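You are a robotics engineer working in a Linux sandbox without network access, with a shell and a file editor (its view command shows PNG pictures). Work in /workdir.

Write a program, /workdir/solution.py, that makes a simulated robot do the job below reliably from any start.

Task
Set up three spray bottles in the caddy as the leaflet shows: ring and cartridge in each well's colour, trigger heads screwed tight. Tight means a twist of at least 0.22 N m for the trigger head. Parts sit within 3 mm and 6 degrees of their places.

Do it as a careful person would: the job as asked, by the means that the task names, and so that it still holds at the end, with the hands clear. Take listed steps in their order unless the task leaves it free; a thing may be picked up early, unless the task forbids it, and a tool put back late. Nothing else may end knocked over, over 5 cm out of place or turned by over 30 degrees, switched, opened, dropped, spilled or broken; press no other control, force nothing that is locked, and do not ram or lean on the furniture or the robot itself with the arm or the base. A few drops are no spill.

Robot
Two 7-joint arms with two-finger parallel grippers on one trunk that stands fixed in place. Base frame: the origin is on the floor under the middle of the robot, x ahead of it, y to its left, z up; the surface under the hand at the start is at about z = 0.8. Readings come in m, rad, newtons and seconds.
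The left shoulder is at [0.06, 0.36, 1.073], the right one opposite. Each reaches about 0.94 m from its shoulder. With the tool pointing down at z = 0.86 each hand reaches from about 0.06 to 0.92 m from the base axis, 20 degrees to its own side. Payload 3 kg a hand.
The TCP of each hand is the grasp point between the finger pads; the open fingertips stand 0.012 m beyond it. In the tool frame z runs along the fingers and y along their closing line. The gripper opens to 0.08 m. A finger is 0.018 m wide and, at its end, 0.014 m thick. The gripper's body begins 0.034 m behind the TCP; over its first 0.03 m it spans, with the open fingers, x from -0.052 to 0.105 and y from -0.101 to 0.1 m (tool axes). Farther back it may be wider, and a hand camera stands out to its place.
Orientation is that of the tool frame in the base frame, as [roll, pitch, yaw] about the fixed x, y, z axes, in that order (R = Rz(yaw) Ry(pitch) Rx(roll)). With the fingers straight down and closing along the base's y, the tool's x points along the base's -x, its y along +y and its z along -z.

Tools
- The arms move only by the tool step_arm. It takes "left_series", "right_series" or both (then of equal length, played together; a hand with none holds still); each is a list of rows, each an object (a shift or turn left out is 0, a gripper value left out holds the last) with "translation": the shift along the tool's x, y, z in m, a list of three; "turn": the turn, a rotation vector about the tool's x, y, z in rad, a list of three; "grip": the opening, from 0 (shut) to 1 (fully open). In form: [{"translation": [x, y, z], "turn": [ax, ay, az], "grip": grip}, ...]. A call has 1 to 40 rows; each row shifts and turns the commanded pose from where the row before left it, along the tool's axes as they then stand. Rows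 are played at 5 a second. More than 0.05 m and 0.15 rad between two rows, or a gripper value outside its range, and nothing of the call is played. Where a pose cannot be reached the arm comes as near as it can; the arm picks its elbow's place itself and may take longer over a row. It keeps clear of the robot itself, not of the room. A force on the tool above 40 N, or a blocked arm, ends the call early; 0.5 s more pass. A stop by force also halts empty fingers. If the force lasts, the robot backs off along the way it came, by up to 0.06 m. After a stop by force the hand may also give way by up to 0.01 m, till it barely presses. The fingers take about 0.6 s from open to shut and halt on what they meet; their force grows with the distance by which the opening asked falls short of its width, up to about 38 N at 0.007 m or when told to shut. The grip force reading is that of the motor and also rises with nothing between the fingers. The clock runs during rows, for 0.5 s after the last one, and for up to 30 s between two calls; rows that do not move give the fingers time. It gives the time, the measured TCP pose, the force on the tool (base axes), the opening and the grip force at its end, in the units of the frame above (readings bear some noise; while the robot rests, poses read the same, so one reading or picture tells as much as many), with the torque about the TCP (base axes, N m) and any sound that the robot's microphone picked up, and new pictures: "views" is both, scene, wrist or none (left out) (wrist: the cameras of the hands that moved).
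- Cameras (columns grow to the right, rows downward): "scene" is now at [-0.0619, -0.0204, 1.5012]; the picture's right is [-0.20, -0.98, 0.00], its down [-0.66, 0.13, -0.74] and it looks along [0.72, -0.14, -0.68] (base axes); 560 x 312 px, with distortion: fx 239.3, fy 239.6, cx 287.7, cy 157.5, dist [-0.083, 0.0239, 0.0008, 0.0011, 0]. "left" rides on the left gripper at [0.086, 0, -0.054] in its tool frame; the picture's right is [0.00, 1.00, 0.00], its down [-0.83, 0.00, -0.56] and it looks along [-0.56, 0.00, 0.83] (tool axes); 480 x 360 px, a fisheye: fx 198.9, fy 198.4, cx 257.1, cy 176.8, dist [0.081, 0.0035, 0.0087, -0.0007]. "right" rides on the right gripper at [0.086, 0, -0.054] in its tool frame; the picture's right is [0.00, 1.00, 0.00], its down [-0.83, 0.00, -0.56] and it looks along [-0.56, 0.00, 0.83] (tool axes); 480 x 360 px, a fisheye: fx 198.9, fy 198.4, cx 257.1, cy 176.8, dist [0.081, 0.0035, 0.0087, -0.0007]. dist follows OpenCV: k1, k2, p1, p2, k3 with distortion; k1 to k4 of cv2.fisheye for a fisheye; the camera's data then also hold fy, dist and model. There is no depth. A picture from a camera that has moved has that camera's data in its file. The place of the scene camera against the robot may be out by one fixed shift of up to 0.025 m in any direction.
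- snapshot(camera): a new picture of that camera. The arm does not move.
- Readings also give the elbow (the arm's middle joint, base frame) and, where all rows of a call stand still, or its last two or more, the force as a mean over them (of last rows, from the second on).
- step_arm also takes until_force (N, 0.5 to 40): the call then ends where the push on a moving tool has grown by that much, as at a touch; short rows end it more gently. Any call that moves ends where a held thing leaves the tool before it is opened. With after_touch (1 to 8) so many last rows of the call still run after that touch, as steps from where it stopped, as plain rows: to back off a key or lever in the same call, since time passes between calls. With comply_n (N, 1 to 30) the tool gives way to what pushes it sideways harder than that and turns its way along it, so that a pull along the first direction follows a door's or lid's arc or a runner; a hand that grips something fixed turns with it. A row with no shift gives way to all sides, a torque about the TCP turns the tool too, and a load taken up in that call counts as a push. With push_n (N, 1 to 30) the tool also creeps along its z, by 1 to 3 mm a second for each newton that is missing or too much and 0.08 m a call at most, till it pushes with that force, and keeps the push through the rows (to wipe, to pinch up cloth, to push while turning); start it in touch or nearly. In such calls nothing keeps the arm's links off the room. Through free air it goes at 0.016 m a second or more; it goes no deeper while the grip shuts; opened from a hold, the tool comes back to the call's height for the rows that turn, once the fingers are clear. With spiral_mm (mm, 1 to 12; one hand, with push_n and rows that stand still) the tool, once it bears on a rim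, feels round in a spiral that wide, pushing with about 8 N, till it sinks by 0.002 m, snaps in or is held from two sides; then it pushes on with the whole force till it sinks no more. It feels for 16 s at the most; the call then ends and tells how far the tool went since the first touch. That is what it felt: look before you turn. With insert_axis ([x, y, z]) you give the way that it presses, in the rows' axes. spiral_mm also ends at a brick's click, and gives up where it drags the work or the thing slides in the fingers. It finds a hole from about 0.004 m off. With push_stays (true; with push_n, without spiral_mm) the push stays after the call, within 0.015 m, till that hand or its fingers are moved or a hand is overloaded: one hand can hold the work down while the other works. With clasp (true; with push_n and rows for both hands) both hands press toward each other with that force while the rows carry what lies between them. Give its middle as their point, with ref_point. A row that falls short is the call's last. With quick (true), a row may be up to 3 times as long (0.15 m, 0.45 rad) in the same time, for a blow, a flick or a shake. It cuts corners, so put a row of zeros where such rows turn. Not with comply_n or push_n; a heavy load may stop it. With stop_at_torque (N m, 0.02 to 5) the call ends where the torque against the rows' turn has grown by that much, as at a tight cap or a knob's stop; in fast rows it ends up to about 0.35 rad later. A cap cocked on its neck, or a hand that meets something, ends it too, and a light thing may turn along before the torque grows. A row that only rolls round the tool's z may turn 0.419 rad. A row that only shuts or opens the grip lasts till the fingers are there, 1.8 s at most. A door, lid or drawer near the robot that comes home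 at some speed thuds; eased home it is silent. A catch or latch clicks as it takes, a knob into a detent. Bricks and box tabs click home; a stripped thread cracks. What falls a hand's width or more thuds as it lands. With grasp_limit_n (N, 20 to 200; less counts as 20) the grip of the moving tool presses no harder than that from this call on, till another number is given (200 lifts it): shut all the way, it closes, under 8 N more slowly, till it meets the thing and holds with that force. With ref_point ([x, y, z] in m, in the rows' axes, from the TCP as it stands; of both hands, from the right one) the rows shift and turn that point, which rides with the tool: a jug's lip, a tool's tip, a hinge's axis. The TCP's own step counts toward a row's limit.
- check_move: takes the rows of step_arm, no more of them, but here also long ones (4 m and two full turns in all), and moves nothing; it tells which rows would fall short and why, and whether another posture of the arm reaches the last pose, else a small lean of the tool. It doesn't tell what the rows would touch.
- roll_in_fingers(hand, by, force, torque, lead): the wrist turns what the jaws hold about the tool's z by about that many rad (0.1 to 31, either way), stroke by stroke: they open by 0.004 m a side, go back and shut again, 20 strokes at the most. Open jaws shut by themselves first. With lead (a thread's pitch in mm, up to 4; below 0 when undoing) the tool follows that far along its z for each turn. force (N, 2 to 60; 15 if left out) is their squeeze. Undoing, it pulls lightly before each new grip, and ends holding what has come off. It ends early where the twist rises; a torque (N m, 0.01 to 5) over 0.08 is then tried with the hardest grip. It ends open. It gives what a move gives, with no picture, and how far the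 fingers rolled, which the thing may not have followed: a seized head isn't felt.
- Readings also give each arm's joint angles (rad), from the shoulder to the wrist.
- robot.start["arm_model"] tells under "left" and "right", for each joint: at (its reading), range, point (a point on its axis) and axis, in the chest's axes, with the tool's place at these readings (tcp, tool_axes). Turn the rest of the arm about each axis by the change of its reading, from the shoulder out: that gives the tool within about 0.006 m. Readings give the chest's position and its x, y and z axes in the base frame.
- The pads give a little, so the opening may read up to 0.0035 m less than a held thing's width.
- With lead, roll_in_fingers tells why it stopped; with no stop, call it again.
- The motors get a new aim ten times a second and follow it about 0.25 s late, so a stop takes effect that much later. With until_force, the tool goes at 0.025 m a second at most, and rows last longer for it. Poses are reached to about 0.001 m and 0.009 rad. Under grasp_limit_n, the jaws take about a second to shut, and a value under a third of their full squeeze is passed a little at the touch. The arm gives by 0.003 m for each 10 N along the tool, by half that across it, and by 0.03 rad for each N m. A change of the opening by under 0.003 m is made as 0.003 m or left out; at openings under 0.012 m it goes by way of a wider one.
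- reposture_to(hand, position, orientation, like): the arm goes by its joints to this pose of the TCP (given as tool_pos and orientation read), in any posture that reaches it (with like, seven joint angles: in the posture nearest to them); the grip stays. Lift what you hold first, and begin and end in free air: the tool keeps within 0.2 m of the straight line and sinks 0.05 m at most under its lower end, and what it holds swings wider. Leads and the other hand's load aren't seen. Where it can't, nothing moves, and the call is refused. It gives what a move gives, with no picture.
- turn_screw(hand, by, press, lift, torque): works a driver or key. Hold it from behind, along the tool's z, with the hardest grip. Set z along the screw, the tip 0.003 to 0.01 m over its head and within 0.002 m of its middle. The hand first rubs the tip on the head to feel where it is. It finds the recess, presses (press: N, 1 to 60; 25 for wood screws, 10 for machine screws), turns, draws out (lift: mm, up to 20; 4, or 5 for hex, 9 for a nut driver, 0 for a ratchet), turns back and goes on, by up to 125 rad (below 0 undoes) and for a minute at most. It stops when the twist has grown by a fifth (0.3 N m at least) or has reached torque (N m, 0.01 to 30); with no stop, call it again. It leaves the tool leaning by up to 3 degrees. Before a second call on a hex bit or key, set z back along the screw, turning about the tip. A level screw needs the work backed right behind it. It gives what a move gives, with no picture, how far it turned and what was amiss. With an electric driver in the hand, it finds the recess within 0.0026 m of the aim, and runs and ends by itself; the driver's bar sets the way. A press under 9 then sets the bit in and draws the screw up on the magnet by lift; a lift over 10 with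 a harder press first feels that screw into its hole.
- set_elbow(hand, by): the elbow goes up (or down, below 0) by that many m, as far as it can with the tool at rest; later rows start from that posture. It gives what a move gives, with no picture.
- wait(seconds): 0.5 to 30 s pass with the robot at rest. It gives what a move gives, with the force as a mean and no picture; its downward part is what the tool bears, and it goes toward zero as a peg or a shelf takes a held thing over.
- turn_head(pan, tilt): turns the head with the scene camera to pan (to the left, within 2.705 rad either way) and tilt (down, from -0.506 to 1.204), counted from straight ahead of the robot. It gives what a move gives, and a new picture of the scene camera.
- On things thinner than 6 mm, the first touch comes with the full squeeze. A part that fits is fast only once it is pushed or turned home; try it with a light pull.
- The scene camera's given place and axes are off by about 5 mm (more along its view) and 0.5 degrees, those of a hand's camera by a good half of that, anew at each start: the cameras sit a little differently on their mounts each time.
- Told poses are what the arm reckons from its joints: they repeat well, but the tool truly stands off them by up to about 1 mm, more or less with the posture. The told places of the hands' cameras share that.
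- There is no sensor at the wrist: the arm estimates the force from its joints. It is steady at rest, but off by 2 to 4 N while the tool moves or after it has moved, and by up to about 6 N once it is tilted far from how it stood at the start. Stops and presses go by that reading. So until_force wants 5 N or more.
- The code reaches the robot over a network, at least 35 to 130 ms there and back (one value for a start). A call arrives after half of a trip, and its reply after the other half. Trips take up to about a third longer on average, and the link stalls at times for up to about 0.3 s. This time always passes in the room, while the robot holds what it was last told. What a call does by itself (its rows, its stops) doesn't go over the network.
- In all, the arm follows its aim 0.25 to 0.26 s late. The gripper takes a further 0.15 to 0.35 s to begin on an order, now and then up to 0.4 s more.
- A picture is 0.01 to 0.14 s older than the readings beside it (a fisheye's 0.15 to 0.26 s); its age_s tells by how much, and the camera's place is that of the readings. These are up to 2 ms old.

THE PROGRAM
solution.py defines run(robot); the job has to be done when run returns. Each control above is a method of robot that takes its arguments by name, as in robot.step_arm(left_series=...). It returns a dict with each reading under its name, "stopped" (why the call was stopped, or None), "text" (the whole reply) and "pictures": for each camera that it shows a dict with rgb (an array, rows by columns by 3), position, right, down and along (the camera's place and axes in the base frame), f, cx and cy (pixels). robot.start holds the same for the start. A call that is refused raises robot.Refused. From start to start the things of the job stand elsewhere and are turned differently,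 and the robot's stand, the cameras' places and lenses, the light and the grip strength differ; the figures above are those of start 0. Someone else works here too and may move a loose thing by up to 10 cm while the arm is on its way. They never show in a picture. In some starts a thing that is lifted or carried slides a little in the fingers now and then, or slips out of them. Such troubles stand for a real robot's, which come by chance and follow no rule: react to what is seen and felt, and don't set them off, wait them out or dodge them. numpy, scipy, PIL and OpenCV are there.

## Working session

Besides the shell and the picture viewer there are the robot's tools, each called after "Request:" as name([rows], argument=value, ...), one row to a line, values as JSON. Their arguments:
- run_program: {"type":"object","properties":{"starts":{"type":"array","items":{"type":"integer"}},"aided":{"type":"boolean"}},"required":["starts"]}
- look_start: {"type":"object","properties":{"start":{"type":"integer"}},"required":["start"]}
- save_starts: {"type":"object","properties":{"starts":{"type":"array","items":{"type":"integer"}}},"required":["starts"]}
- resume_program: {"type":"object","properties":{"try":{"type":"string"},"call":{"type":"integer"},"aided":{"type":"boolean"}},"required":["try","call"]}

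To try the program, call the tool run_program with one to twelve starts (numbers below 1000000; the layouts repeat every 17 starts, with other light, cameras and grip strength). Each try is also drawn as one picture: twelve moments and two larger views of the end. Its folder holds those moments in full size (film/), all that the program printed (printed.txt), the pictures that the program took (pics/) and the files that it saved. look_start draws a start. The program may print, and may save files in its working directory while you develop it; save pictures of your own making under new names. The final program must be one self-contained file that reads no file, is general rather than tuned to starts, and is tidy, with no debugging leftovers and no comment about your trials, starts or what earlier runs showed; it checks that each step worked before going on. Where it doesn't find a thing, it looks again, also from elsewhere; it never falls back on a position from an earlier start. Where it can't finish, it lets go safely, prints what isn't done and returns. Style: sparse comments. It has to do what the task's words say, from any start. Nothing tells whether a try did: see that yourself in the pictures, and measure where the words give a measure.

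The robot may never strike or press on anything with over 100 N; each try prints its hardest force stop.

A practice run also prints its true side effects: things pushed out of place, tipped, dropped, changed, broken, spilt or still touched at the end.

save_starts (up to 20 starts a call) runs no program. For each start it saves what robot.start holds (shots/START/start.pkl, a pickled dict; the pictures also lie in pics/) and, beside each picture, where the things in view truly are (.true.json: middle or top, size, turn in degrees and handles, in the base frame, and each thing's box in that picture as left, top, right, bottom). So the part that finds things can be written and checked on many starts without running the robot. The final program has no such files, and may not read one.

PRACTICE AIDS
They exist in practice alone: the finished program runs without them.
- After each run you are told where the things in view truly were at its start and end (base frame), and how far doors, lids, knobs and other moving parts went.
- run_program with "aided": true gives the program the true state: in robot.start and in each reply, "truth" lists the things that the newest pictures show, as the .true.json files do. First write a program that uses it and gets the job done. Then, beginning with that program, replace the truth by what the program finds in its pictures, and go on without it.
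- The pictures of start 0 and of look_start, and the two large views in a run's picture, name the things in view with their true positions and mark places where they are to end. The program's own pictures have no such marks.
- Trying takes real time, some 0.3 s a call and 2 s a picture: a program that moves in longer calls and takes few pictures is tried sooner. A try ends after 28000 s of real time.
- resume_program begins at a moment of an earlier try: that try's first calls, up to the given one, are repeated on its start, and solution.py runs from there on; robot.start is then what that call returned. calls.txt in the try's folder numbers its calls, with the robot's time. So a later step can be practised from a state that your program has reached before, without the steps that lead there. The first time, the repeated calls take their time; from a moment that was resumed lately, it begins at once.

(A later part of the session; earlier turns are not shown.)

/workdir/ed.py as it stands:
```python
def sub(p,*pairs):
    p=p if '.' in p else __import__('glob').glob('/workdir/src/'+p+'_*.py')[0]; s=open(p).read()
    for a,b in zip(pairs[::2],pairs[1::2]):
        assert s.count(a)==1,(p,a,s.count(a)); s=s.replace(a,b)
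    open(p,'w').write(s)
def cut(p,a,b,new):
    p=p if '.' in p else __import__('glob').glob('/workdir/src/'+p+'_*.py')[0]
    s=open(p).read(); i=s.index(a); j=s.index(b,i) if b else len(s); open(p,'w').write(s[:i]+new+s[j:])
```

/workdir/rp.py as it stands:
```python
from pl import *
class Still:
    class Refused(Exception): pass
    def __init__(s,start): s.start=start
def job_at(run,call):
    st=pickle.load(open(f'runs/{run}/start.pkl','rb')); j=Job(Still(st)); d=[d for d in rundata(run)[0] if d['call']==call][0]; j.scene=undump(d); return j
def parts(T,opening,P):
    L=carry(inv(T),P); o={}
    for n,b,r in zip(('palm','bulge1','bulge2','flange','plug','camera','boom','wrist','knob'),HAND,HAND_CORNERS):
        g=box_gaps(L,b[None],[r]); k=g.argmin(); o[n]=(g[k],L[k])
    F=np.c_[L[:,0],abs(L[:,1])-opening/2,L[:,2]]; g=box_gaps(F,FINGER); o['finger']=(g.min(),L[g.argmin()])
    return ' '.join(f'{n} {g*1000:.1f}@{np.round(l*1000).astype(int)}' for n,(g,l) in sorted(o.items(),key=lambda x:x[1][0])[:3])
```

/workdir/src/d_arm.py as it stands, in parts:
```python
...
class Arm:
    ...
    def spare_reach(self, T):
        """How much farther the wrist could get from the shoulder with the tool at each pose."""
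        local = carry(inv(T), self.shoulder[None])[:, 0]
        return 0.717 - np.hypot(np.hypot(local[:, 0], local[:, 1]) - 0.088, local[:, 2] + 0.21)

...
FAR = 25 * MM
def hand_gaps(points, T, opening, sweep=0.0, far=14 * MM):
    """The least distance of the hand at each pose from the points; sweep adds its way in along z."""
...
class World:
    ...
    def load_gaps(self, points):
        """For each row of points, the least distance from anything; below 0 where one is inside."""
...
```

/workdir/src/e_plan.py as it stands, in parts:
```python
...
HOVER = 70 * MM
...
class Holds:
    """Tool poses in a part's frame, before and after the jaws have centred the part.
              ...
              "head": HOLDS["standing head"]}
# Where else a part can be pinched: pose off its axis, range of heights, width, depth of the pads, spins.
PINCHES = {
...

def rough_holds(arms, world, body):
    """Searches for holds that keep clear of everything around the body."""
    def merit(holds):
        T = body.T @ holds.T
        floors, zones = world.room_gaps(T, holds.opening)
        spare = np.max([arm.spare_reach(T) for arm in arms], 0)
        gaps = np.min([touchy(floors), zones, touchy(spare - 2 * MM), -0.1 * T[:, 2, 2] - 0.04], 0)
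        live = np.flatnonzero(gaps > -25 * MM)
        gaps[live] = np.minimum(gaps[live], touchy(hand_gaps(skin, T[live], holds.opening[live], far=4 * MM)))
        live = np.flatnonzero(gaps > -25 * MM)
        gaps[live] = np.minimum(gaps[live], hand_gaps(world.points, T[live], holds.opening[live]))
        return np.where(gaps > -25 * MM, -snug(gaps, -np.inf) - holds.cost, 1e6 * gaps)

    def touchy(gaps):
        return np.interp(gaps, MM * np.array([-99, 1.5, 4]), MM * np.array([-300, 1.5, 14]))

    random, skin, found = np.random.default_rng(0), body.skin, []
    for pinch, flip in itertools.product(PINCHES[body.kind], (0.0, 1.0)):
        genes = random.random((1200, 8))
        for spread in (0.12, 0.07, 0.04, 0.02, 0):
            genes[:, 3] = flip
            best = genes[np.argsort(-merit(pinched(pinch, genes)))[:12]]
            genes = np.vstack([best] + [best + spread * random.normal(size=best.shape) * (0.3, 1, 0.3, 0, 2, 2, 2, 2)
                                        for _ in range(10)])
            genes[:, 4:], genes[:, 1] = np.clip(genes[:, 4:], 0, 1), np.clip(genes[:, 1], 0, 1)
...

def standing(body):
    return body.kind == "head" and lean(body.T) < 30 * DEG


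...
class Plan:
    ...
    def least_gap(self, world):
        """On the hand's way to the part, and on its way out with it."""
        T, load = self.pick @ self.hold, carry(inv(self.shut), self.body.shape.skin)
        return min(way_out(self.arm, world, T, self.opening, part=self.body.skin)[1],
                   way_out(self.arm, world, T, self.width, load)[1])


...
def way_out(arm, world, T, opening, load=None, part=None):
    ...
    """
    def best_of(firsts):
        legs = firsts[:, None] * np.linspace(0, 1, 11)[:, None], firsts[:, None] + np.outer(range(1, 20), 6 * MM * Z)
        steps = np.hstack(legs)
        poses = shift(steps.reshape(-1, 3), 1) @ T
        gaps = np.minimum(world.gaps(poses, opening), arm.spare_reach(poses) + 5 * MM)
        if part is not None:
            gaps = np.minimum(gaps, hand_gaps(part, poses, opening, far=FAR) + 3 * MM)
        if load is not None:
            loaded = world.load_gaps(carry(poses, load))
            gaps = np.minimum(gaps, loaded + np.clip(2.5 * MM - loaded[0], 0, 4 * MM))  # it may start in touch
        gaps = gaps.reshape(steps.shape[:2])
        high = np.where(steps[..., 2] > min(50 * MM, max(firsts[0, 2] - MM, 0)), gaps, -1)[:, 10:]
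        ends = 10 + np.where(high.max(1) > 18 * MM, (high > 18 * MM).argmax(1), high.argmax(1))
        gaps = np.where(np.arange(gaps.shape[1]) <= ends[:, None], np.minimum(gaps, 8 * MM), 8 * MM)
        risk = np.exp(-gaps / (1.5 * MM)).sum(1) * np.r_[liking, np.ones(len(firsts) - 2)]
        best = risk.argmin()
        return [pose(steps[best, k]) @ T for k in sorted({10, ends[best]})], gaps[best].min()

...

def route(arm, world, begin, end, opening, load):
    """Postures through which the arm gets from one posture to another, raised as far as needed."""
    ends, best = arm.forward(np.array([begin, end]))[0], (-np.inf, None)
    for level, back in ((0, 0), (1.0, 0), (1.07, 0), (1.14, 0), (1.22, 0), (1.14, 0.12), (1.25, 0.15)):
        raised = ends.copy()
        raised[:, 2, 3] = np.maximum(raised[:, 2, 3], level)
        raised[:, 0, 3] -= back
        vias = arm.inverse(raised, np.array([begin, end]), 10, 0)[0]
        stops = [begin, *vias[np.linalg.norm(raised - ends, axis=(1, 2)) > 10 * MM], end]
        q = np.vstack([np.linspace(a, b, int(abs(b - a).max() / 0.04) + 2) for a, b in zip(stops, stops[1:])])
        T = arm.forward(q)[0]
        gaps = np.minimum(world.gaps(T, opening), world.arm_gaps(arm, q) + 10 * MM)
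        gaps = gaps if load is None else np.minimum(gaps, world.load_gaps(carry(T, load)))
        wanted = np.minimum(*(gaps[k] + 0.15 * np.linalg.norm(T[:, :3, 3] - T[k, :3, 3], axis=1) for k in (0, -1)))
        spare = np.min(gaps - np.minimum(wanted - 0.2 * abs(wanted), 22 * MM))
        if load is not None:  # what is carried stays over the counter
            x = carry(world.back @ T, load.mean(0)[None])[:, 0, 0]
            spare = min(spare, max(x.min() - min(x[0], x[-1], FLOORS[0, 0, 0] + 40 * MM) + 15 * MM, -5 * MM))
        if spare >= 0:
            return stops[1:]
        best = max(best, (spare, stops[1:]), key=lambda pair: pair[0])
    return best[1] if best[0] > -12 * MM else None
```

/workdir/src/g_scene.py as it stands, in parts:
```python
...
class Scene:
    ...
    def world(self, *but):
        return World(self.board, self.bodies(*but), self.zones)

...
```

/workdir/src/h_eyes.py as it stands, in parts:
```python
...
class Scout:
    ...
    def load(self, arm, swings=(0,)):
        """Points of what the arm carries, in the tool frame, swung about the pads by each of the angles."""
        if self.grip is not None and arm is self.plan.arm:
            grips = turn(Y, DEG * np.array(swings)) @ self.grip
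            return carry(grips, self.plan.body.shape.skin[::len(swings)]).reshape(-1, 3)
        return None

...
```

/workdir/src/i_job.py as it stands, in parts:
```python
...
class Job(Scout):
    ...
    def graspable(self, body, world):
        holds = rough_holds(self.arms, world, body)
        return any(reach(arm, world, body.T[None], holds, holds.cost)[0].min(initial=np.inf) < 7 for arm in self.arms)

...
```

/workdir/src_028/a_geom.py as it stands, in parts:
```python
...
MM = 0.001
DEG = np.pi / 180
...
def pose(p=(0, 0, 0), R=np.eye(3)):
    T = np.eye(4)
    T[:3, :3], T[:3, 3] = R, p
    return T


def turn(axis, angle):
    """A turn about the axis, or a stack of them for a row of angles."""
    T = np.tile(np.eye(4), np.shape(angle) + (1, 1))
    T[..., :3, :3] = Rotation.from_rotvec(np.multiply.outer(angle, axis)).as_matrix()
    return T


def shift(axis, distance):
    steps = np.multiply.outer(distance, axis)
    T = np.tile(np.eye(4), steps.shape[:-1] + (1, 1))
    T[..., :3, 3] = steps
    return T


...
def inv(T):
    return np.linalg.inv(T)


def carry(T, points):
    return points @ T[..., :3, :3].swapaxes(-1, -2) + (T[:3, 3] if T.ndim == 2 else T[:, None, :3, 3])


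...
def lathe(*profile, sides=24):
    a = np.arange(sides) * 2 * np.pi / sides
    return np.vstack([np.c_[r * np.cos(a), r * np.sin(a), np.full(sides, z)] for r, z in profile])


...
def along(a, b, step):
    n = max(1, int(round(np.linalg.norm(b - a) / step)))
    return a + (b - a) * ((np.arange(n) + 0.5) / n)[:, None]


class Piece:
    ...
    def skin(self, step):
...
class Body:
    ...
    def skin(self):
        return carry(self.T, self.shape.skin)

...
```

View /workdir/v/a.png

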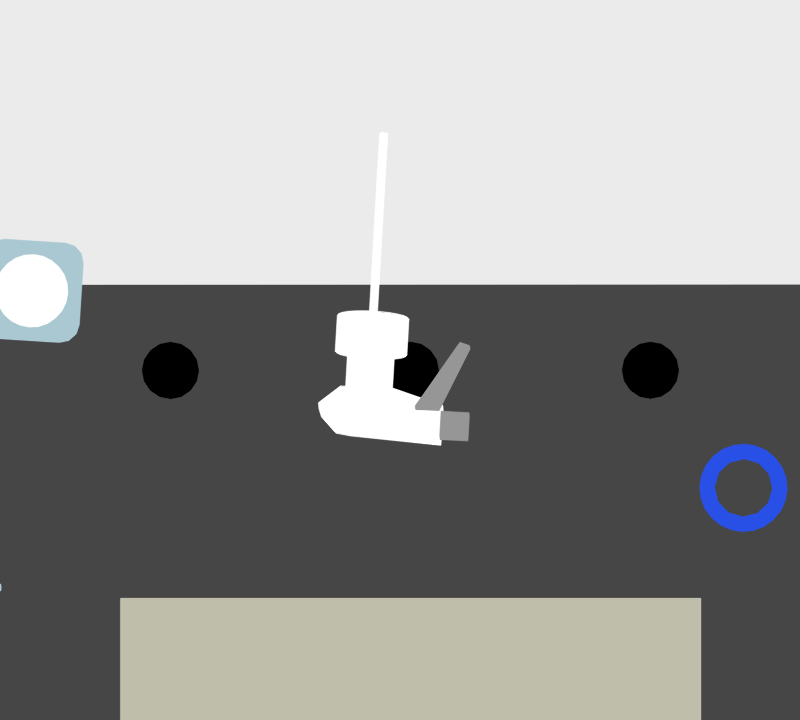

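```bash
cd /workdir; python - <<'EOF'
import json,glob
for f in glob.glob('shots/4/pics/*.true.json')[:1]:
    d=json.load(open(f)); d=d if isinstance(d,list) else d.get('things',d)
    print([ {k:v for k,v in t.items() if k!='box'} for t in d if 'trigger' in t['name']][:2])
EOF
cat > e1.py <<'EOF'
from ed import *
cut('e','# Where else a part can be pinched','def rough_holds(','''# Where else a part can be pinched: the ends of the line on which the TCP may lie, the turn of the closing line,
# width, depth of the pads, spins, and how far the closing jaws may draw the part along.
ENDWISE = turn(X, np.pi / 2)
PINCHES = {
    "bottle": [((0, 0, 15), (0, 0, 84), pose(), 49, 9, 4, 10), ((0, 0, 100), (0, 0, 110), pose(), 27.6, 9, 360, 10)],
    "ring": [((0, 0, 5), (0, 0, 5), pose(), 44, 13, 360, 15), ((0, 18.2, 6), (0, 18.2, 6), pose(), 7.4, 12, 360, 33)],
    "cartridge": [((0, 0, 47.5), (0, 0, 47.5), pose(), 28, 8, 360, 8), ((0, 0, 10), (0, 0, 34), pose(), 20.5, 8, 360, 20),
                  ((0, 0, 24.3), (0, 0, 24.3), ENDWISE, 48.6, 8, 1, 12)],
    "head": [((0, 0, 10), (0, 0, 84), pose(), 4, 6, 360, 3), ((0, 0, 103), (0, 0, 105), pose(), 36, 8, 360, 12),
             ((17, 0, 124.3), (12.5, 0, 124.3), ENDWISE, 59, 12, 2, 8)],
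}


def pinched(pinch, genes):
    """Rough holds at a pinch, from rows of numbers between 0 and 1."""
    worst, best, closing, width, depth, spins, draw = pinch
    spin, place, tilt, flip, roll, aside, back, play = genes.T
    roll, play, line = (roll - 0.5) * 60 * DEG, 6 + 10 * play, np.subtract(worst, best)
    aside = (2 * aside - 1) * abs(2 * aside - 1) * np.minimum((80 - width - play) / 2, draw)
    back = back * (depth - width / 2 * abs(np.sin(roll)))
    T = turn(Z, np.floor(spin * spins) * 2 * np.pi / spins) @ shift(best + np.outer(place, line), MM)
    T = T @ closing @ turn(Y, 2 * np.pi * tilt) @ turn(Z, np.round(flip) * np.pi)
    cost = abs(roll) / (8 * DEG) + abs(aside) / 5 + back / 6 + place * np.linalg.norm(line) / 25
    return Holds(T @ turn(X, roll) @ shift(Y, aside * MM) @ shift(-Z, back * MM), T @ shift(-Z, back * MM),
                 np.full(len(T), width * MM), (width + play + 2 * abs(aside)) * MM, cost, True)


''')
cut('e','    random, skin, found = np.random','def standing(body)','''    random, skin, found, top = np.random.default_rng(0), body.skin, [], -np.inf
    for attempt in range(6):
        for pinch, flip in itertools.product(PINCHES[body.kind], (0.0, 1.0)):
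            genes = random.random((1200, 8))
            for spread in (0.15, 0.12, 0.07, 0.04) * (1 + bool(attempt)) + (0.02, 0):
                genes[:, 3] = flip
                merits = merit(pinched(pinch, genes))
                best = genes[np.argsort(-merits)[:12]]
                genes = np.vstack([best] + [best + spread * random.normal(size=best.shape) * (0.3, 1, 0.3, 0, 2, 2, 2, 2)
                                            for _ in range(10)])
                genes[:, 4:], genes[:, 1] = np.clip(genes[:, 4:], 0, 1), np.clip(genes[:, 1], 0, 1)
            holds, top = pinched(pinch, best[::2]), max(top, merits.max())
            fits = hand_gaps(skin, body.T @ holds.T, holds.opening) > 0.8 * MM
            found.append([column[fits] for column in (holds.T, holds.shut, holds.width, holds.opening, holds.cost)])
        if top > -8 or not thorough:
            break
    return Holds(*(np.concatenate(column) for column in zip(*found)), True)


''')
sub('e','def rough_holds(arms, world, body):','def rough_holds(arms, world, body, thorough=True):')
sub('i','''        holds = rough_holds(self.arms, world, body)
        return any(''','''        holds = rough_holds(self.arms, world, body, False)
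        return any(''')
cut('e','    def best_of(firsts):','def route(','''    def gaps_at(steps):
        poses = shift(steps.reshape(-1, 3), 1) @ T
        gaps = np.minimum(world.gaps(poses, opening), arm.spare_reach(poses) + 5 * MM)
        if part is not None:
            gaps = np.minimum(gaps, hand_gaps(part, poses, opening, far=FAR) + 3 * MM)
        if load is not None:
            loaded = world.load_gaps(carry(poses, load))
            gaps = np.minimum(gaps, loaded + np.clip(2.5 * MM - loaded[0], 0, 4 * MM))  # it may start in touch
        return gaps.reshape(steps.shape[:2])

    def best_of(firsts):
        steps = np.hstack([firsts[:, None] * shares, firsts[:, None] + np.outer(range(1, 16), 8 * MM * Z)])
        gaps = gaps_at(steps)
        high = np.where(steps[..., 2] > min(50 * MM, firsts[0, 2] - MM), gaps, -1)[:, 10:]
        ends = 10 + np.where(high.max(1) > 18 * MM, (high > 18 * MM).argmax(1), high.argmax(1))
        gaps = np.where(np.arange(gaps.shape[1]) <= ends[:, None], np.minimum(gaps, 8 * MM), 8 * MM)
        risk = np.exp(-gaps / (1.5 * MM)).sum(1)
        risk[:2] *= (0.5, 0.7) if load is None else (0.7, 0.5)
        best = risk.argmin()
        return [pose(steps[best, k]) @ T for k in sorted({10, ends[best]})], gaps[best].min()

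    plain, shares = np.array([-HOVER * T[:3, 2], HOVER * Z]), np.linspace(0, 1, 11)[:, None]
    way, gap = best_of(plain)
    if gap > 2.4 * MM or gaps_at(np.zeros((1, 1, 3))) < gap + 0.2 * MM:
        return way, gap
    rays = MM * lathe((55, 8), sides=48)[:, None] * shares
    gaps = gaps_at(rays)
    merits = (np.minimum.accumulate(gaps, 1) + 0.3 * np.minimum(gaps, 8 * MM))[:, 2::2]
    level = [ray[np.argsort(-merit)[:5]] for ray, merit in zip(rays[:, 2::2].swapaxes(0, 1), merits.T)]
    return best_of(np.vstack([plain, MM * lathe((6, 55), (14, 55), (35, 55), sides=8), *level]))


''')
sub('e','carry(inv(self.shut), self.body.shape.skin)','carry(inv(self.shut), self.body.shape.skin[::2])')
EOF
python e1.py; export OMP_NUM_THREADS=1; (python t36.py 11 168 -142 > m1.log; python t36.py 14 153 -95 >> m1.log) & python t36.py 4 157 5; wait; cat m1.log
```

```text
[{'name': 'trigger head', 'centre': [0.716, 0.191, 0.834], 'size': [0.036, 0.076, 0.156], 'yaw': 80.0, 'tilt': 104, 'foot_top_z': [0.788, 0.88]}, {'name': 'trigger head', 'centre': [0.606, -0.194, 0.836], 'size': [0.036, 0.076, 0.156], 'yaw': 100.0, 'tilt': 101, 'foot_top_z': [0.803, 0.869]}]
search 13.868520736694336
w59 o80 h132 c33/3.6 floor2.1 zone27 gap0.4 spare38 z[ 0.18 -0.12 -0.98] x[-0.08 -0.99  0.11] in0.4 out-7.7 [[0, 0, 70], [0, 0, 134]] palm 0.4@[-11  98 -35] b 0.1s
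w4 o16 h36 cinf/7.0 floor2.1 zone-1 gap-1.2 spare3 z[ 0.35  0.57 -0.74] x[ 0.92 -0.08  0.38] in-1.3 out-17.2 [[0, 0, 70], [0, 0, 142]] plug -1.2@[-53 -13 -54]  0.1s
w4 o20 h44 cinf/5.3 floor1.8 zone5 gap-3.3 spare4 z[ 0.31  0.56 -0.77] x[-0.94  0.08 -0.33] in-3.4 out-13.4 [[0, 0, 70], [0, 0, 142]] boom -3.3@[ 50  10 -73]  0.7s
w36 o76 h107 cinf/4.1 floor1.7 zone69 gap-3.6 spare101 z[ 0.82 -0.02 -0.58] x[0.58 0.04 0.82] in-3.6 out-3.6 [[-57, 1, 40], [-57, 1, 128]] camera -3.6@[ 76  11 -51 0.1s
w59 o67 h124 cinf/2.3 floor0.7 zone34 gap-3.7 spare65 z[ 0.19  0.56 -0.8 ] x[-0.05  0.82  0.57] in-3.7 out-6.3 [[0, 0, 70], [0, 0, 134]] palm -3.7@[ 15  18 -39]  0.1s
search 6.414638519287109
w7 o24 h12 c25/5.0 floor3.3 zone31 gap2.3 spare3 z[ 0.07  0.23 -0.97] x[-0.02 -0.97 -0.23] in2.2 out2.2 [[-5, -16, 68]] palm 2.3@[-21  38 -39] p 0.1s
w44 o80 h12 c28/4.6 floor2.4 zone40 gap1.7 spare4 z[ 0.15  0.14 -0.98] x[-0.99 -0.04 -0.15] in1.7 out1.7 [[0, 0, 70]] flange 1.7@[  27   39 -1 0.1s
w7 o44 h18 c28/7.8 floor5.5 zone17 gap2.2 spare4 z[ 0.16  0.48 -0.86] x[0.27 0.82 0.5 ] in2.2 out2.2 [[-11, -33, 60]] finger 2.2@[ 10 -47 -12] 0.1s
search 1.6594030857086182
w36 o44 h103 c4/1.6 floor9.6 zone10 gap8.8 spare58 z[-0.24 -0.1  -0.97] x[ 0.96 -0.17 -0.22] in5.6 out-0.3 [[0, 0, 70], [0, 0, 118]] plug 8.8@[-62  16 -44] w 0.1s
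w4 o12 h73 c5/1.9 floor2.5 zone21 gap6.5 spare66 z[-0.32 -0.17 -0.93] x[-0.94  0.19  0.29] in5.5 out-0.4 [[0, 0, 70], [0, 0, 118]] finger 6.5@[ 13 -12  17] 0.1s
w59 o79 h116 cinf/3.7 floor1.8 zone-15 gap-13.9 spare67 z[-0.14 -0.29 -0.95] x[-0.1  -0.95  0.31] in-14.7 out-13.9 [[10, 21, 66], [10, 21, 186]] palm -13.9@[  3  78 -49] 0.8s
w59 o67 h123 cinf/2.2 floor2.3 zone-15 gap-13.2 spare57 z[-0.16 -0.25 -0.95] x[ 0.11  0.96 -0.27] in-14.9 out-14.2 [[11, 18, 67]] palm -13.2@[ -5 -86 -53] 0.1s
```

```bash
cd /workdir; wc -l src/*.py; cat build.sh; cat t36.py; grep -n "^def \|^class " src/e_plan.py
```

```text
   277 src/a_geom.py
   191 src/b_vision.py
   224 src/c_search.py
   174 src/d_arm.py
   363 src/e_plan.py
    94 src/f_rig.py
   112 src/g_scene.py
   221 src/h_eyes.py
   429 src/i_job.py
  2085 total
cd /workdir; cat src/*.py > solution.py; [ "$1" = final ] || cat hook.py >> solution.py; python -m py_compile solution.py
from rp import *
np.set_printoptions(precision=2)
def rough_report(s,xy,n=12):
    arms,sc=scene(s); sc.zones=[]; b=at(sc,*xy); W=sc.world(b); t=time.time(); H=rough_holds(arms,W,b); print('search',time.time()-t)
    T=b.T@H.T; c=np.array([reach(a,W,b.T[None],H,H.cost)[0][0] for a in arms]).min(0)
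    f,z=W.room_gaps(T,H.opening); g=hand_gaps(W.points,T,H.opening); sp=np.max([a.spare_reach(T) for a in arms],0)
    seen=set()
    for i in np.argsort(np.where(np.isfinite(c),c,999-np.minimum(g,z)*1000)):
        key=(H.width[i],round(T[i,0,0]),round(T[i,1,0]))
        if key in seen: continue
        seen.add(key); load=carry(inv(H.shut[i]),b.shape.skin); t=time.time()
        wi=way_out(arms[0],W,T[i],H.opening[i],part=b.skin); wo=way_out(arms[0],W,T[i],H.width[i],load)
        print(f'w{H.width[i]*1000:.0f} o{H.opening[i]*1000:.0f} h{H.T[i,2,3]*1000:.0f} c{c[i]:.0f}/{H.cost[i]:.1f} floor{f[i]*1000:.1f} zone{z[i]*1000:.0f} gap{g[i]*1000:.1f} spare{sp[i]*1000:.0f} z{T[i,:3,2]} x{T[i,:3,0]} in{wi[1]*1000:.1f} out{wo[1]*1000:.1f}',[((p-T[i])[:3,3]*1000).round().astype(int).tolist() for p in wo[0]],parts(T[i],H.opening[i],W.points)[:24],f'{time.time()-t:.1f}s')
    return arms,sc,b,H
if __name__=='__main__':
    a=sys.argv; arms,sc,b,H=rough_report(int(a[1]),(int(a[2]),int(a[3])))
    cv2.imwrite('v/a.png',top(sc,k=2.0,box=(-60,300,int(a[3])-200,int(a[3])+200))[...,::-1])
11:class Holds:
21:def exact_holds(name, rows):
30:def ring_height(tilt):
73:def pinched(pinch, genes):
87:def rough_holds(arms, world, body, thorough=True):
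122:def standing(body):
126:def holds_for(body, goal):
134:def spun(poses, count):
138:def alike_poses(body):
146:def tight(gaps, least):
151:def snug(gaps, least):
156:def reach(arm, world, poses, holds, base, hover=None, most=120):
202:class Goal:
220:class Plan:
233:def first(plans):
237:def cheapest(plans):
241:def plan_move(arms, world, body, goal, holds=None):
265:def onward(arms, world, body, stops, goal):
275:def free_spots(board, points, count):
287:def layby(arms, board, world, later, body, goal, avoid):
305:def way_out(arm, world, T, opening, load=None, part=None):
342:def route(arm, world, begin, end, opening, load):
```

```bash
cd /workdir; cat src/e_plan.py
```

```text
# ---------------------------------------------------------------- ways to hold a part

HOVER = 70 * MM
CROWN, LIFT = 149 * MM, 127 * MM  # where a standing head is held, and how far it is lifted to clear its post
SAG = {"bottle": 22 * MM, "ring": 8 * MM, "cartridge": 12 * MM, "head": 40 * MM}  # a part may hang lower than reckoned
SPINS = {"bottle": 4, "ring": 24, "cartridge": 24, "head": 1}


class Holds:
    """Tool poses in a part's frame, before and after the jaws have centred the part.

    The hand comes to an exact hold along its own z, to a rough one from straight above.
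    """

    def __init__(self, T, shut, width, opening, cost, rough):
        self.T, self.shut, self.width, self.opening, self.cost, self.rough = T, shut, width, opening, cost, rough


def exact_holds(name, rows):
    """From rows of spin, height, tilt, flip, how far the TCP stays back, width, opening and cost."""
    spin, height, tilt, flip, back, width, opening, cost = np.transpose(rows)
    T = turn(Z, spin * DEG) @ shift(Z, height * MM) @ turn(Y, tilt * DEG + np.pi) @ turn(Z, flip * np.pi)
    T = T @ shift(-Z, back * MM)
    fits = hand_gaps(SHAPES[name].skin, T, opening * MM, HOVER) > 1.4 * MM
    return Holds(T[fits], T[fits], width[fits] * MM, opening[fits] * MM, cost[fits], False)


def ring_height(tilt):
    return 2 + 12 * np.cos(tilt * DEG) + 9 * abs(np.sin(tilt * DEG))


HOLDS = {
    "bottle": exact_holds("bottle", [
        (0, height, tilt, 0, 0, 49, 66, abs(tilt) / 25 + cost) for tilt in range(-135, 136, 15)
        for height, cost in ((85.5, 2), (82.5, 0), (77, -0.2), (62, 0), (40, 0), (18, 1))]),
    "ring": exact_holds("red ring", [
        (0, ring_height(tilt) + more, tilt, 0, 0, 44, 58, abs(tilt) / 15 + more)
        for tilt in range(-45, 46, 15) for more in (0, 2.5)]),
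    "cartridge": exact_holds("red cartridge", [
        (0, 47.5, tilt, 0, back, 28, 42, abs(tilt) / 25 + back / 2) for tilt in range(-90, 91, 15) for back in (0, 6)]
        + [(0, 25, tilt, 0, 0, 20.5, 38, 4) for tilt in range(-135, 136, 15)]),
    # The camera rides on the shroud's side, from where it sees the tube's end and the post.
    "head": exact_holds("head", [
        (spin, 102.5, tilt, 0, back, 36, 45, abs(spin % 180 - 90) / 12 + cost + back / 2)
        for spin in (60, 75, 90, 105, 120, 240, 255, 270, 285, 300) for back in (0, 4)
        for tilt, cost in ((87, 1), (85, 0), (82.5, 2), (80, 6), (74, 12))]),
    "lying head": exact_holds("head", [
        (spin, 102.5, tilt, flip, back, 36, 45, abs(spin % 180 - 90) / 12 + abs(tilt - 100) / 20 + back / 2)
        for spin in (60, 75, 90, 105, 120, 240, 255, 270, 285, 300) for tilt in range(45, 150, 10)
        for flip in (0, 1) for back in (0, 5)]),
    "standing head": exact_holds("head", [(0, CROWN / MM, 0, flip, 0, 21, 44, 10 * flip) for flip in (0, 1)]),
}
# How a part in a well is made fast: pressed down with the fingertips or, if it is a head, held to be screwed.
FASTENINGS = {"bottle": exact_holds("bottle", [(0, 130, 0, 0, 0, 14, 14, 0)]),
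              "ring": exact_holds("red ring", [(0, 28, 0, 0, 0, 33, 33, 0)]),
              "cartridge": exact_holds("red cartridge", [(0, 63, 0, 0, 0, 6, 6, 0)]),
              "head": HOLDS["standing head"]}
# Where else a part can be pinched: the ends of the line on which the TCP may lie, the turn of the closing line,
# width, depth of the pads, spins, and how far the closing jaws may draw the part along.
ENDWISE = turn(X, np.pi / 2)
PINCHES = {
    "bottle": [((0, 0, 15), (0, 0, 84), pose(), 49, 9, 4, 10), ((0, 0, 100), (0, 0, 110), pose(), 27.6, 9, 360, 10)],
    "ring": [((0, 0, 5), (0, 0, 5), pose(), 44, 13, 360, 15), ((0, 18.2, 6), (0, 18.2, 6), pose(), 7.4, 12, 360, 33)],
    "cartridge": [((0, 0, 47.5), (0, 0, 47.5), pose(), 28, 8, 360, 8), ((0, 0, 10), (0, 0, 34), pose(), 20.5, 8, 360, 20),
                  ((0, 0, 24.3), (0, 0, 24.3), ENDWISE, 48.6, 8, 1, 12)],
    "head": [((0, 0, 10), (0, 0, 84), pose(), 4, 6, 360, 3), ((0, 0, 103), (0, 0, 105), pose(), 36, 8, 360, 12),
             ((17, 0, 124.3), (12.5, 0, 124.3), ENDWISE, 59, 12, 2, 8)],
}


def pinched(pinch, genes):
    """Rough holds at a pinch, from rows of numbers between 0 and 1."""
    worst, best, closing, width, depth, spins, draw = pinch
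    spin, place, tilt, flip, roll, aside, back, play = genes.T
    roll, play, line = (roll - 0.5) * 60 * DEG, 6 + 10 * play, np.subtract(worst, best)
    aside = (2 * aside - 1) * abs(2 * aside - 1) * np.minimum((80 - width - play) / 2, draw)
    back = back * (depth - width / 2 * abs(np.sin(roll)))
    T = turn(Z, np.floor(spin * spins) * 2 * np.pi / spins) @ shift(best + np.outer(place, line), MM)
    T = T @ closing @ turn(Y, 2 * np.pi * tilt) @ turn(Z, np.round(flip) * np.pi)
    cost = abs(roll) / (8 * DEG) + abs(aside) / 5 + back / 6 + place * np.linalg.norm(line) / 25
    return Holds(T @ turn(X, roll) @ shift(Y, aside * MM) @ shift(-Z, back * MM), T @ shift(-Z, back * MM),
                 np.full(len(T), width * MM), (width + play + 2 * abs(aside)) * MM, cost, True)


def rough_holds(arms, world, body, thorough=True):
    """Searches for holds that keep clear of everything around the body."""
    def merit(holds):
        T = body.T @ holds.T
        floors, zones = world.room_gaps(T, holds.opening)
        spare = np.max([arm.spare_reach(T) for arm in arms], 0)
        gaps = np.min([touchy(floors), zones, touchy(spare - 2 * MM), -0.1 * T[:, 2, 2] - 0.04], 0)
        live = np.flatnonzero(gaps > -25 * MM)
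        gaps[live] = np.minimum(gaps[live], touchy(hand_gaps(skin, T[live], holds.opening[live], far=4 * MM)))
        live = np.flatnonzero(gaps > -25 * MM)
        gaps[live] = np.minimum(gaps[live], hand_gaps(world.points, T[live], holds.opening[live]))
        return np.where(gaps > -25 * MM, -snug(gaps, -np.inf) - holds.cost, 1e6 * gaps)

    def touchy(gaps):
        return np.interp(gaps, MM * np.array([-99, 1.5, 4]), MM * np.array([-300, 1.5, 14]))

    random, skin, found, top = np.random.default_rng(0), body.skin, [], -np.inf
    for attempt in range(6):
        for pinch, flip in itertools.product(PINCHES[body.kind], (0.0, 1.0)):
            genes = random.random((1200, 8))
            for spread in (0.15, 0.12, 0.07, 0.04) * (1 + bool(attempt)) + (0.02, 0):
                genes[:, 3] = flip
                merits = merit(pinched(pinch, genes))
                best = genes[np.argsort(-merits)[:12]]
                genes = np.vstack([best] + [best + spread * random.normal(size=best.shape) * (0.3, 1, 0.3, 0, 2, 2, 2, 2)
                                            for _ in range(10)])
                genes[:, 4:], genes[:, 1] = np.clip(genes[:, 4:], 0, 1), np.clip(genes[:, 1], 0, 1)
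            holds, top = pinched(pinch, best[::2]), max(top, merits.max())
            fits = hand_gaps(skin, body.T @ holds.T, holds.opening) > 0.8 * MM
            found.append([column[fits] for column in (holds.T, holds.shut, holds.width, holds.opening, holds.cost)])
        if top > -8 or not thorough:
            break
    return Holds(*(np.concatenate(column) for column in zip(*found)), True)


def standing(body):
    return body.kind == "head" and lean(body.T) < 30 * DEG


def holds_for(body, goal):
    if body.kind == "head" and goal.kind != "stand":
        return HOLDS["standing head" if standing(body) else "lying head"]
    return HOLDS[body.kind]


# ---------------------------------------------------------------- planning

def spun(poses, count):
    return (np.array(poses)[:, None] @ turn(Z, np.arange(count) * 2 * np.pi / count)).reshape(-1, 4, 4)


def alike_poses(body):
    """The poses that look the same as the body's; round parts start with their y axis level."""
    T = body.T
    if SPINS[body.kind] > 4 and lean(T) > 3 * DEG:
        T = T @ turn(Z, heading(T[2, :3]))
    return spun([T], SPINS[body.kind])


def tight(gaps, least):
    """The cost of small gaps; infinite below the least."""
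    return np.where(gaps > least, (np.maximum(13 * MM - gaps, 0) / (4 * MM)) ** 2, np.inf)


def snug(gaps, least):
    """The same for the hand beside a thing, where the last millimetres count most."""
    return tight(gaps, least) + 1.5 * np.maximum(4 - gaps / MM, 0) ** 2


def reach(arm, world, poses, holds, base, hover=None, most=120):
    """Costs and postures for the part in each pose (rows) with each hold (columns).

    With a hover, the part is in the hand and comes down from where that shifts it to.
    """
    rise = 0 if hover is None else hover[2, 3]
    cost = np.array(np.broadcast_to(base, (len(poses), len(holds.T))), float)
    postures = np.zeros(cost.shape + (7,))
    p, h = np.nonzero(np.isfinite(cost))
    T, total = poses[p] @ (holds.shut if rise else holds.T)[h], cost[p, h]

    def keep(chosen):
        nonlocal p, h, T, total
        p, h, T, total = p[chosen], h[chosen], T[chosen], total[chosen]
        return len(p)

    def best(count):
        order = np.argsort(total + 3 * np.random.default_rng(0).random(len(p)))
        return keep(order[np.isfinite(total[order])][:count])

    cost[:] = np.inf
    total += np.where(T[:, 2, 2] < 0.2, tight(arm.spare_reach(T), 0), np.inf)
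    if not best(30 * most):
        return cost, postures
    floors, zones = world.room_gaps(T, holds.opening[h])
    total += np.where(floors > 1 * MM, tight(zones, 1 * MM), np.inf)
    if not best(8 * most):
        return cost, postures
    gaps = hand_gaps(world.points, T, holds.opening[h], 0 if holds.rough else HOVER)
    for share in (0.3, 0.6, 1) if rise else ():
        tilted = np.flatnonzero((gaps > 1 * MM) & (T[:, 2, 2] > -0.999))
        above = shift(Z, share * rise) @ T[tilted]
        gaps[tilted] = np.minimum(gaps[tilted], hand_gaps(world.points, above, holds.width[h[tilted]]))
    total += snug(gaps, -0.5 * MM if holds.rough else 2.5 * MM)
    if not best(most):
        return cost, postures
    q, strain = arm.solve(T)
    gaps, ends = world.arm_gaps(arm, q), [shift(Z, HOVER) @ T if holds.rough else T @ shift(-Z, HOVER)]
    for end in ends + ([shift(Z, rise) @ T, hover @ T] if rise else []):
        there, error = arm.inverse(end, q, 6)
        gaps = np.minimum(gaps, np.where(error < 1 * MM, world.arm_gaps(arm, there), -1))
    across = np.maximum(-np.sign(arm.shoulder[1]) * T[:, 1, 3] - 0.1, 0)
    cost[p, h], postures[p, h] = total + strain + tight(gaps, 0) + 30 * across, q
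    return cost, postures


class Goal:
    """Poses at which a part may be put, and their costs. It enters the place at `mouth` above them.

    Before that, the hand looks from a little higher, and from `beside` them.
    """

    def __init__(self, kind, poses, mouth, cost=0.0, beside=(0, 0, 0)):
        self.kind, self.poses, self.cost = kind, np.array(poses), np.zeros(len(poses)) + cost
        self.mouth, self.hover, self.drop = mouth, pose(beside + (mouth + 28 * MM) * Z), 0.0

    def variants(self):
        """The goal, and then the same a little above the mat, for fingers that reach below the part."""
        for drop in (0, 4 * MM, 8 * MM) if self.kind == "mat" else [0]:
            goal = copy.copy(self)
            goal.poses, goal.drop = shift(Z, drop) @ self.poses, drop
            yield goal


class Plan:
    def __init__(self, body, cost, arm, holds, h, pick, q_pick, goal, g, q_place):
        self.body, self.cost, self.arm, self.pick, self.q_pick, self.rough = body, cost, arm, pick, q_pick, holds.rough
        self.goal, self.place, self.q_place = goal, goal.poses[g], q_place
        self.hold, self.shut, self.width, self.opening = holds.T[h], holds.shut[h], holds.width[h], holds.opening[h]

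    def least_gap(self, world):
        """On the hand's way to the part, and on its way out with it."""
        T, load = self.pick @ self.hold, carry(inv(self.shut), self.body.shape.skin[::2])
        return min(way_out(self.arm, world, T, self.opening, part=self.body.skin)[1],
                   way_out(self.arm, world, T, self.width, load)[1])


def first(plans):
    return next(filter(None, plans), None)


def cheapest(plans):
    return min(filter(None, plans), key=lambda plan: plan.cost, default=None)


def plan_move(arms, world, body, goal, holds=None):
    """The best way for one arm to take the body straight to the goal, or None."""
    if not goal or not len(goal.poses):
        return None
    holds, plans = holds or holds_for(body, goal), []
    poses = body.T[None] if holds.rough else alike_poses(body)
    tools = poses[:, None] @ holds.T
    base = holds.cost + sum(15 * (np.linalg.norm(tools - failed, axis=(2, 3)) < 0.5) for failed in body.failed)
    for arm in arms if len(holds.T) else ():
        pick, q_pick = reach(arm, world, poses, holds, base, shift(Z, LIFT) if standing(body) else None)
        place, q_place = reach(arm, world, goal.poses, holds, pick.min(0) + goal.cost[:, None], goal.hover)
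        for h in np.flatnonzero(np.isfinite(place.min(0))):
            p, g = pick[:, h].argmin(), place[:, h].argmin()
            plans.append(Plan(body, place[g, h], arm, holds, h, poses[p], q_pick[p, h], goal, g, q_place[g, h]))
    checked = []
    for plan in sorted(plans, key=lambda plan: plan.cost):
        if len(checked) == 8 or checked and cheapest(checked).cost <= plan.cost:
            break
        gap = FAR if standing(body) or holds is FASTENINGS[body.kind] else plan.least_gap(world)
        plan.cost += 6 * max(2.5 - gap / MM, 0) if gap > -1.5 * MM else np.inf
        checked.append(plan)
    return cheapest(plan for plan in checked if plan.cost < np.inf)


def onward(arms, world, body, stops, goal):
    """The cost of taking the body from each of the stops on to the goal."""
    holds, count, costs = holds_for(body.at(stops[0]), goal), SPINS[body.kind], []
    for arm in arms:
        place = reach(arm, world, goal.poses, holds, holds.cost + goal.cost[:, None], goal.hover)[0].min(0)
        pick = reach(arm, world, spun(stops, count), holds, place, most=300)[0]
        costs.append(pick.reshape(len(stops), -1).min(1))
    return np.min(costs, 0)


def free_spots(board, points, count):
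    """Places on the mat with the most room around them."""
    spots = carry(board.T, block(np.arange(-0.11, 0.1, 0.02), np.arange(-0.33, 0.34, 0.02), [0]))
    room = np.minimum(cKDTree(points[:, :2]).query(spots[:, :2])[0], 0.11)
    merit = room - 0.05 * np.linalg.norm(spots[:, :2] - board.T[:2, 3] + (0.1, 0), axis=1)
    chosen = []
    for _ in range(count):
        chosen.append(spots[merit.argmax()] * (1, 1, 0))
        merit[np.linalg.norm(spots[:, :2] - chosen[-1][:2], axis=1) < 0.05] = -np.inf
    return chosen


def layby(arms, board, world, later, body, goal, avoid):
    """A goal of places on the mat from which the body can go on to the given goal in the later world."""
    attitudes = [] if body.kind == "head" else resting(body.name, 0, MAT, (0, 30, 60) if body.kind == "bottle" else [0])
    if body.kind in LYING and lean(body.T) > 60 * DEG:
        lying = resting(body.name, LYING[body.kind], MAT, range(0, 360, 20))
        attitudes += [T for T in lying if body.kind != "head" or T[2, 1] * body.T[2, 1] >= 0]
    taken = np.vstack([world.points, later.points, avoid])
    stops = np.array([pose(spot) @ T for spot in free_spots(board, taken, 8) for T in attitudes])
    skins = carry(stops, body.shape.skin[::3])
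    room = cKDTree(taken).query(skins, distance_upper_bound=FAR)[0].min(1)
    inside = (abs(carry(inv(board.T), skins)[..., :2]) < (0.152, 0.385)).mean((1, 2)) > 0.97
    stops, room = stops[(room > 14 * MM) & inside], room[(room > 14 * MM) & inside]
    if not len(stops):
        return None
    cost = np.minimum(onward(arms, later, body, stops, goal), 60) + 3 * (lean(stops) > 0.1) + tight(room / 2, 0)
    return Goal("mat", spun(stops, SPINS[body.kind]), SAG[body.kind] + 10 * MM, np.repeat(cost, SPINS[body.kind]))


def way_out(arm, world, T, opening, load=None, part=None):
    """Poses through which the hand gets from T into the open, and the least gap on the way.

    It carries the load, or its open fingers pass the part.
    """
    def gaps_at(steps):
        poses = shift(steps.reshape(-1, 3), 1) @ T
        gaps = np.minimum(world.gaps(poses, opening), arm.spare_reach(poses) + 5 * MM)
        if part is not None:
            gaps = np.minimum(gaps, hand_gaps(part, poses, opening, far=FAR) + 3 * MM)
        if load is not None:
            loaded = world.load_gaps(carry(poses, load))
            gaps = np.minimum(gaps, loaded + np.clip(2.5 * MM - loaded[0], 0, 4 * MM))  # it may start in touch
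        return gaps.reshape(steps.shape[:2])

    def best_of(firsts):
        steps = np.hstack([firsts[:, None] * shares, firsts[:, None] + np.outer(range(1, 16), 8 * MM * Z)])
        gaps = gaps_at(steps)
        high = np.where(steps[..., 2] > min(50 * MM, firsts[0, 2] - MM), gaps, -1)[:, 10:]
        ends = 10 + np.where(high.max(1) > 18 * MM, (high > 18 * MM).argmax(1), high.argmax(1))
        gaps = np.where(np.arange(gaps.shape[1]) <= ends[:, None], np.minimum(gaps, 8 * MM), 8 * MM)
        risk = np.exp(-gaps / (1.5 * MM)).sum(1)
        risk[:2] *= (0.5, 0.7) if load is None else (0.7, 0.5)
        best = risk.argmin()
        return [pose(steps[best, k]) @ T for k in sorted({10, ends[best]})], gaps[best].min()

    plain, shares = np.array([-HOVER * T[:3, 2], HOVER * Z]), np.linspace(0, 1, 11)[:, None]
    way, gap = best_of(plain)
    if gap > 2.4 * MM or gaps_at(np.zeros((1, 1, 3))) < gap + 0.2 * MM:
        return way, gap
    rays = MM * lathe((55, 8), sides=48)[:, None] * shares
    gaps = gaps_at(rays)
    merits = (np.minimum.accumulate(gaps, 1) + 0.3 * np.minimum(gaps, 8 * MM))[:, 2::2]
    level = [ray[np.argsort(-merit)[:5]] for ray, merit in zip(rays[:, 2::2].swapaxes(0, 1), merits.T)]
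    return best_of(np.vstack([plain, MM * lathe((6, 55), (14, 55), (35, 55), sides=8), *level]))


def route(arm, world, begin, end, opening, load):
    """Postures through which the arm gets from one posture to another, raised as far as needed."""
    ends, best = arm.forward(np.array([begin, end]))[0], (-np.inf, None)
    for level, back in ((0, 0), (1.0, 0), (1.07, 0), (1.14, 0), (1.22, 0), (1.14, 0.12), (1.25, 0.15)):
        raised = ends.copy()
        raised[:, 2, 3] = np.maximum(raised[:, 2, 3], level)
        raised[:, 0, 3] -= back
        vias = arm.inverse(raised, np.array([begin, end]), 10, 0)[0]
        stops = [begin, *vias[np.linalg.norm(raised - ends, axis=(1, 2)) > 10 * MM], end]
        q = np.vstack([np.linspace(a, b, int(abs(b - a).max() / 0.04) + 2) for a, b in zip(stops, stops[1:])])
        T = arm.forward(q)[0]
        gaps = np.minimum(world.gaps(T, opening), world.arm_gaps(arm, q) + 10 * MM)
        gaps = gaps if load is None else np.minimum(gaps, world.load_gaps(carry(T, load)))
        wanted = np.minimum(*(gaps[k] + 0.15 * np.linalg.norm(T[:, :3, 3] - T[k, :3, 3], axis=1) for k in (0, -1)))
        spare = np.min(gaps - np.minimum(wanted - 0.2 * abs(wanted), 22 * MM))
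        if load is not None:  # what is carried stays over the counter
            x = carry(world.back @ T, load.mean(0)[None])[:, 0, 0]
            spare = min(spare, max(x.min() - min(x[0], x[-1], FLOORS[0, 0, 0] + 40 * MM) + 15 * MM, -5 * MM))
        if spare >= 0:
            return stops[1:]
        best = max(best, (spare, stops[1:]), key=lambda pair: pair[0])
    return best[1] if best[0] > -12 * MM else None
```

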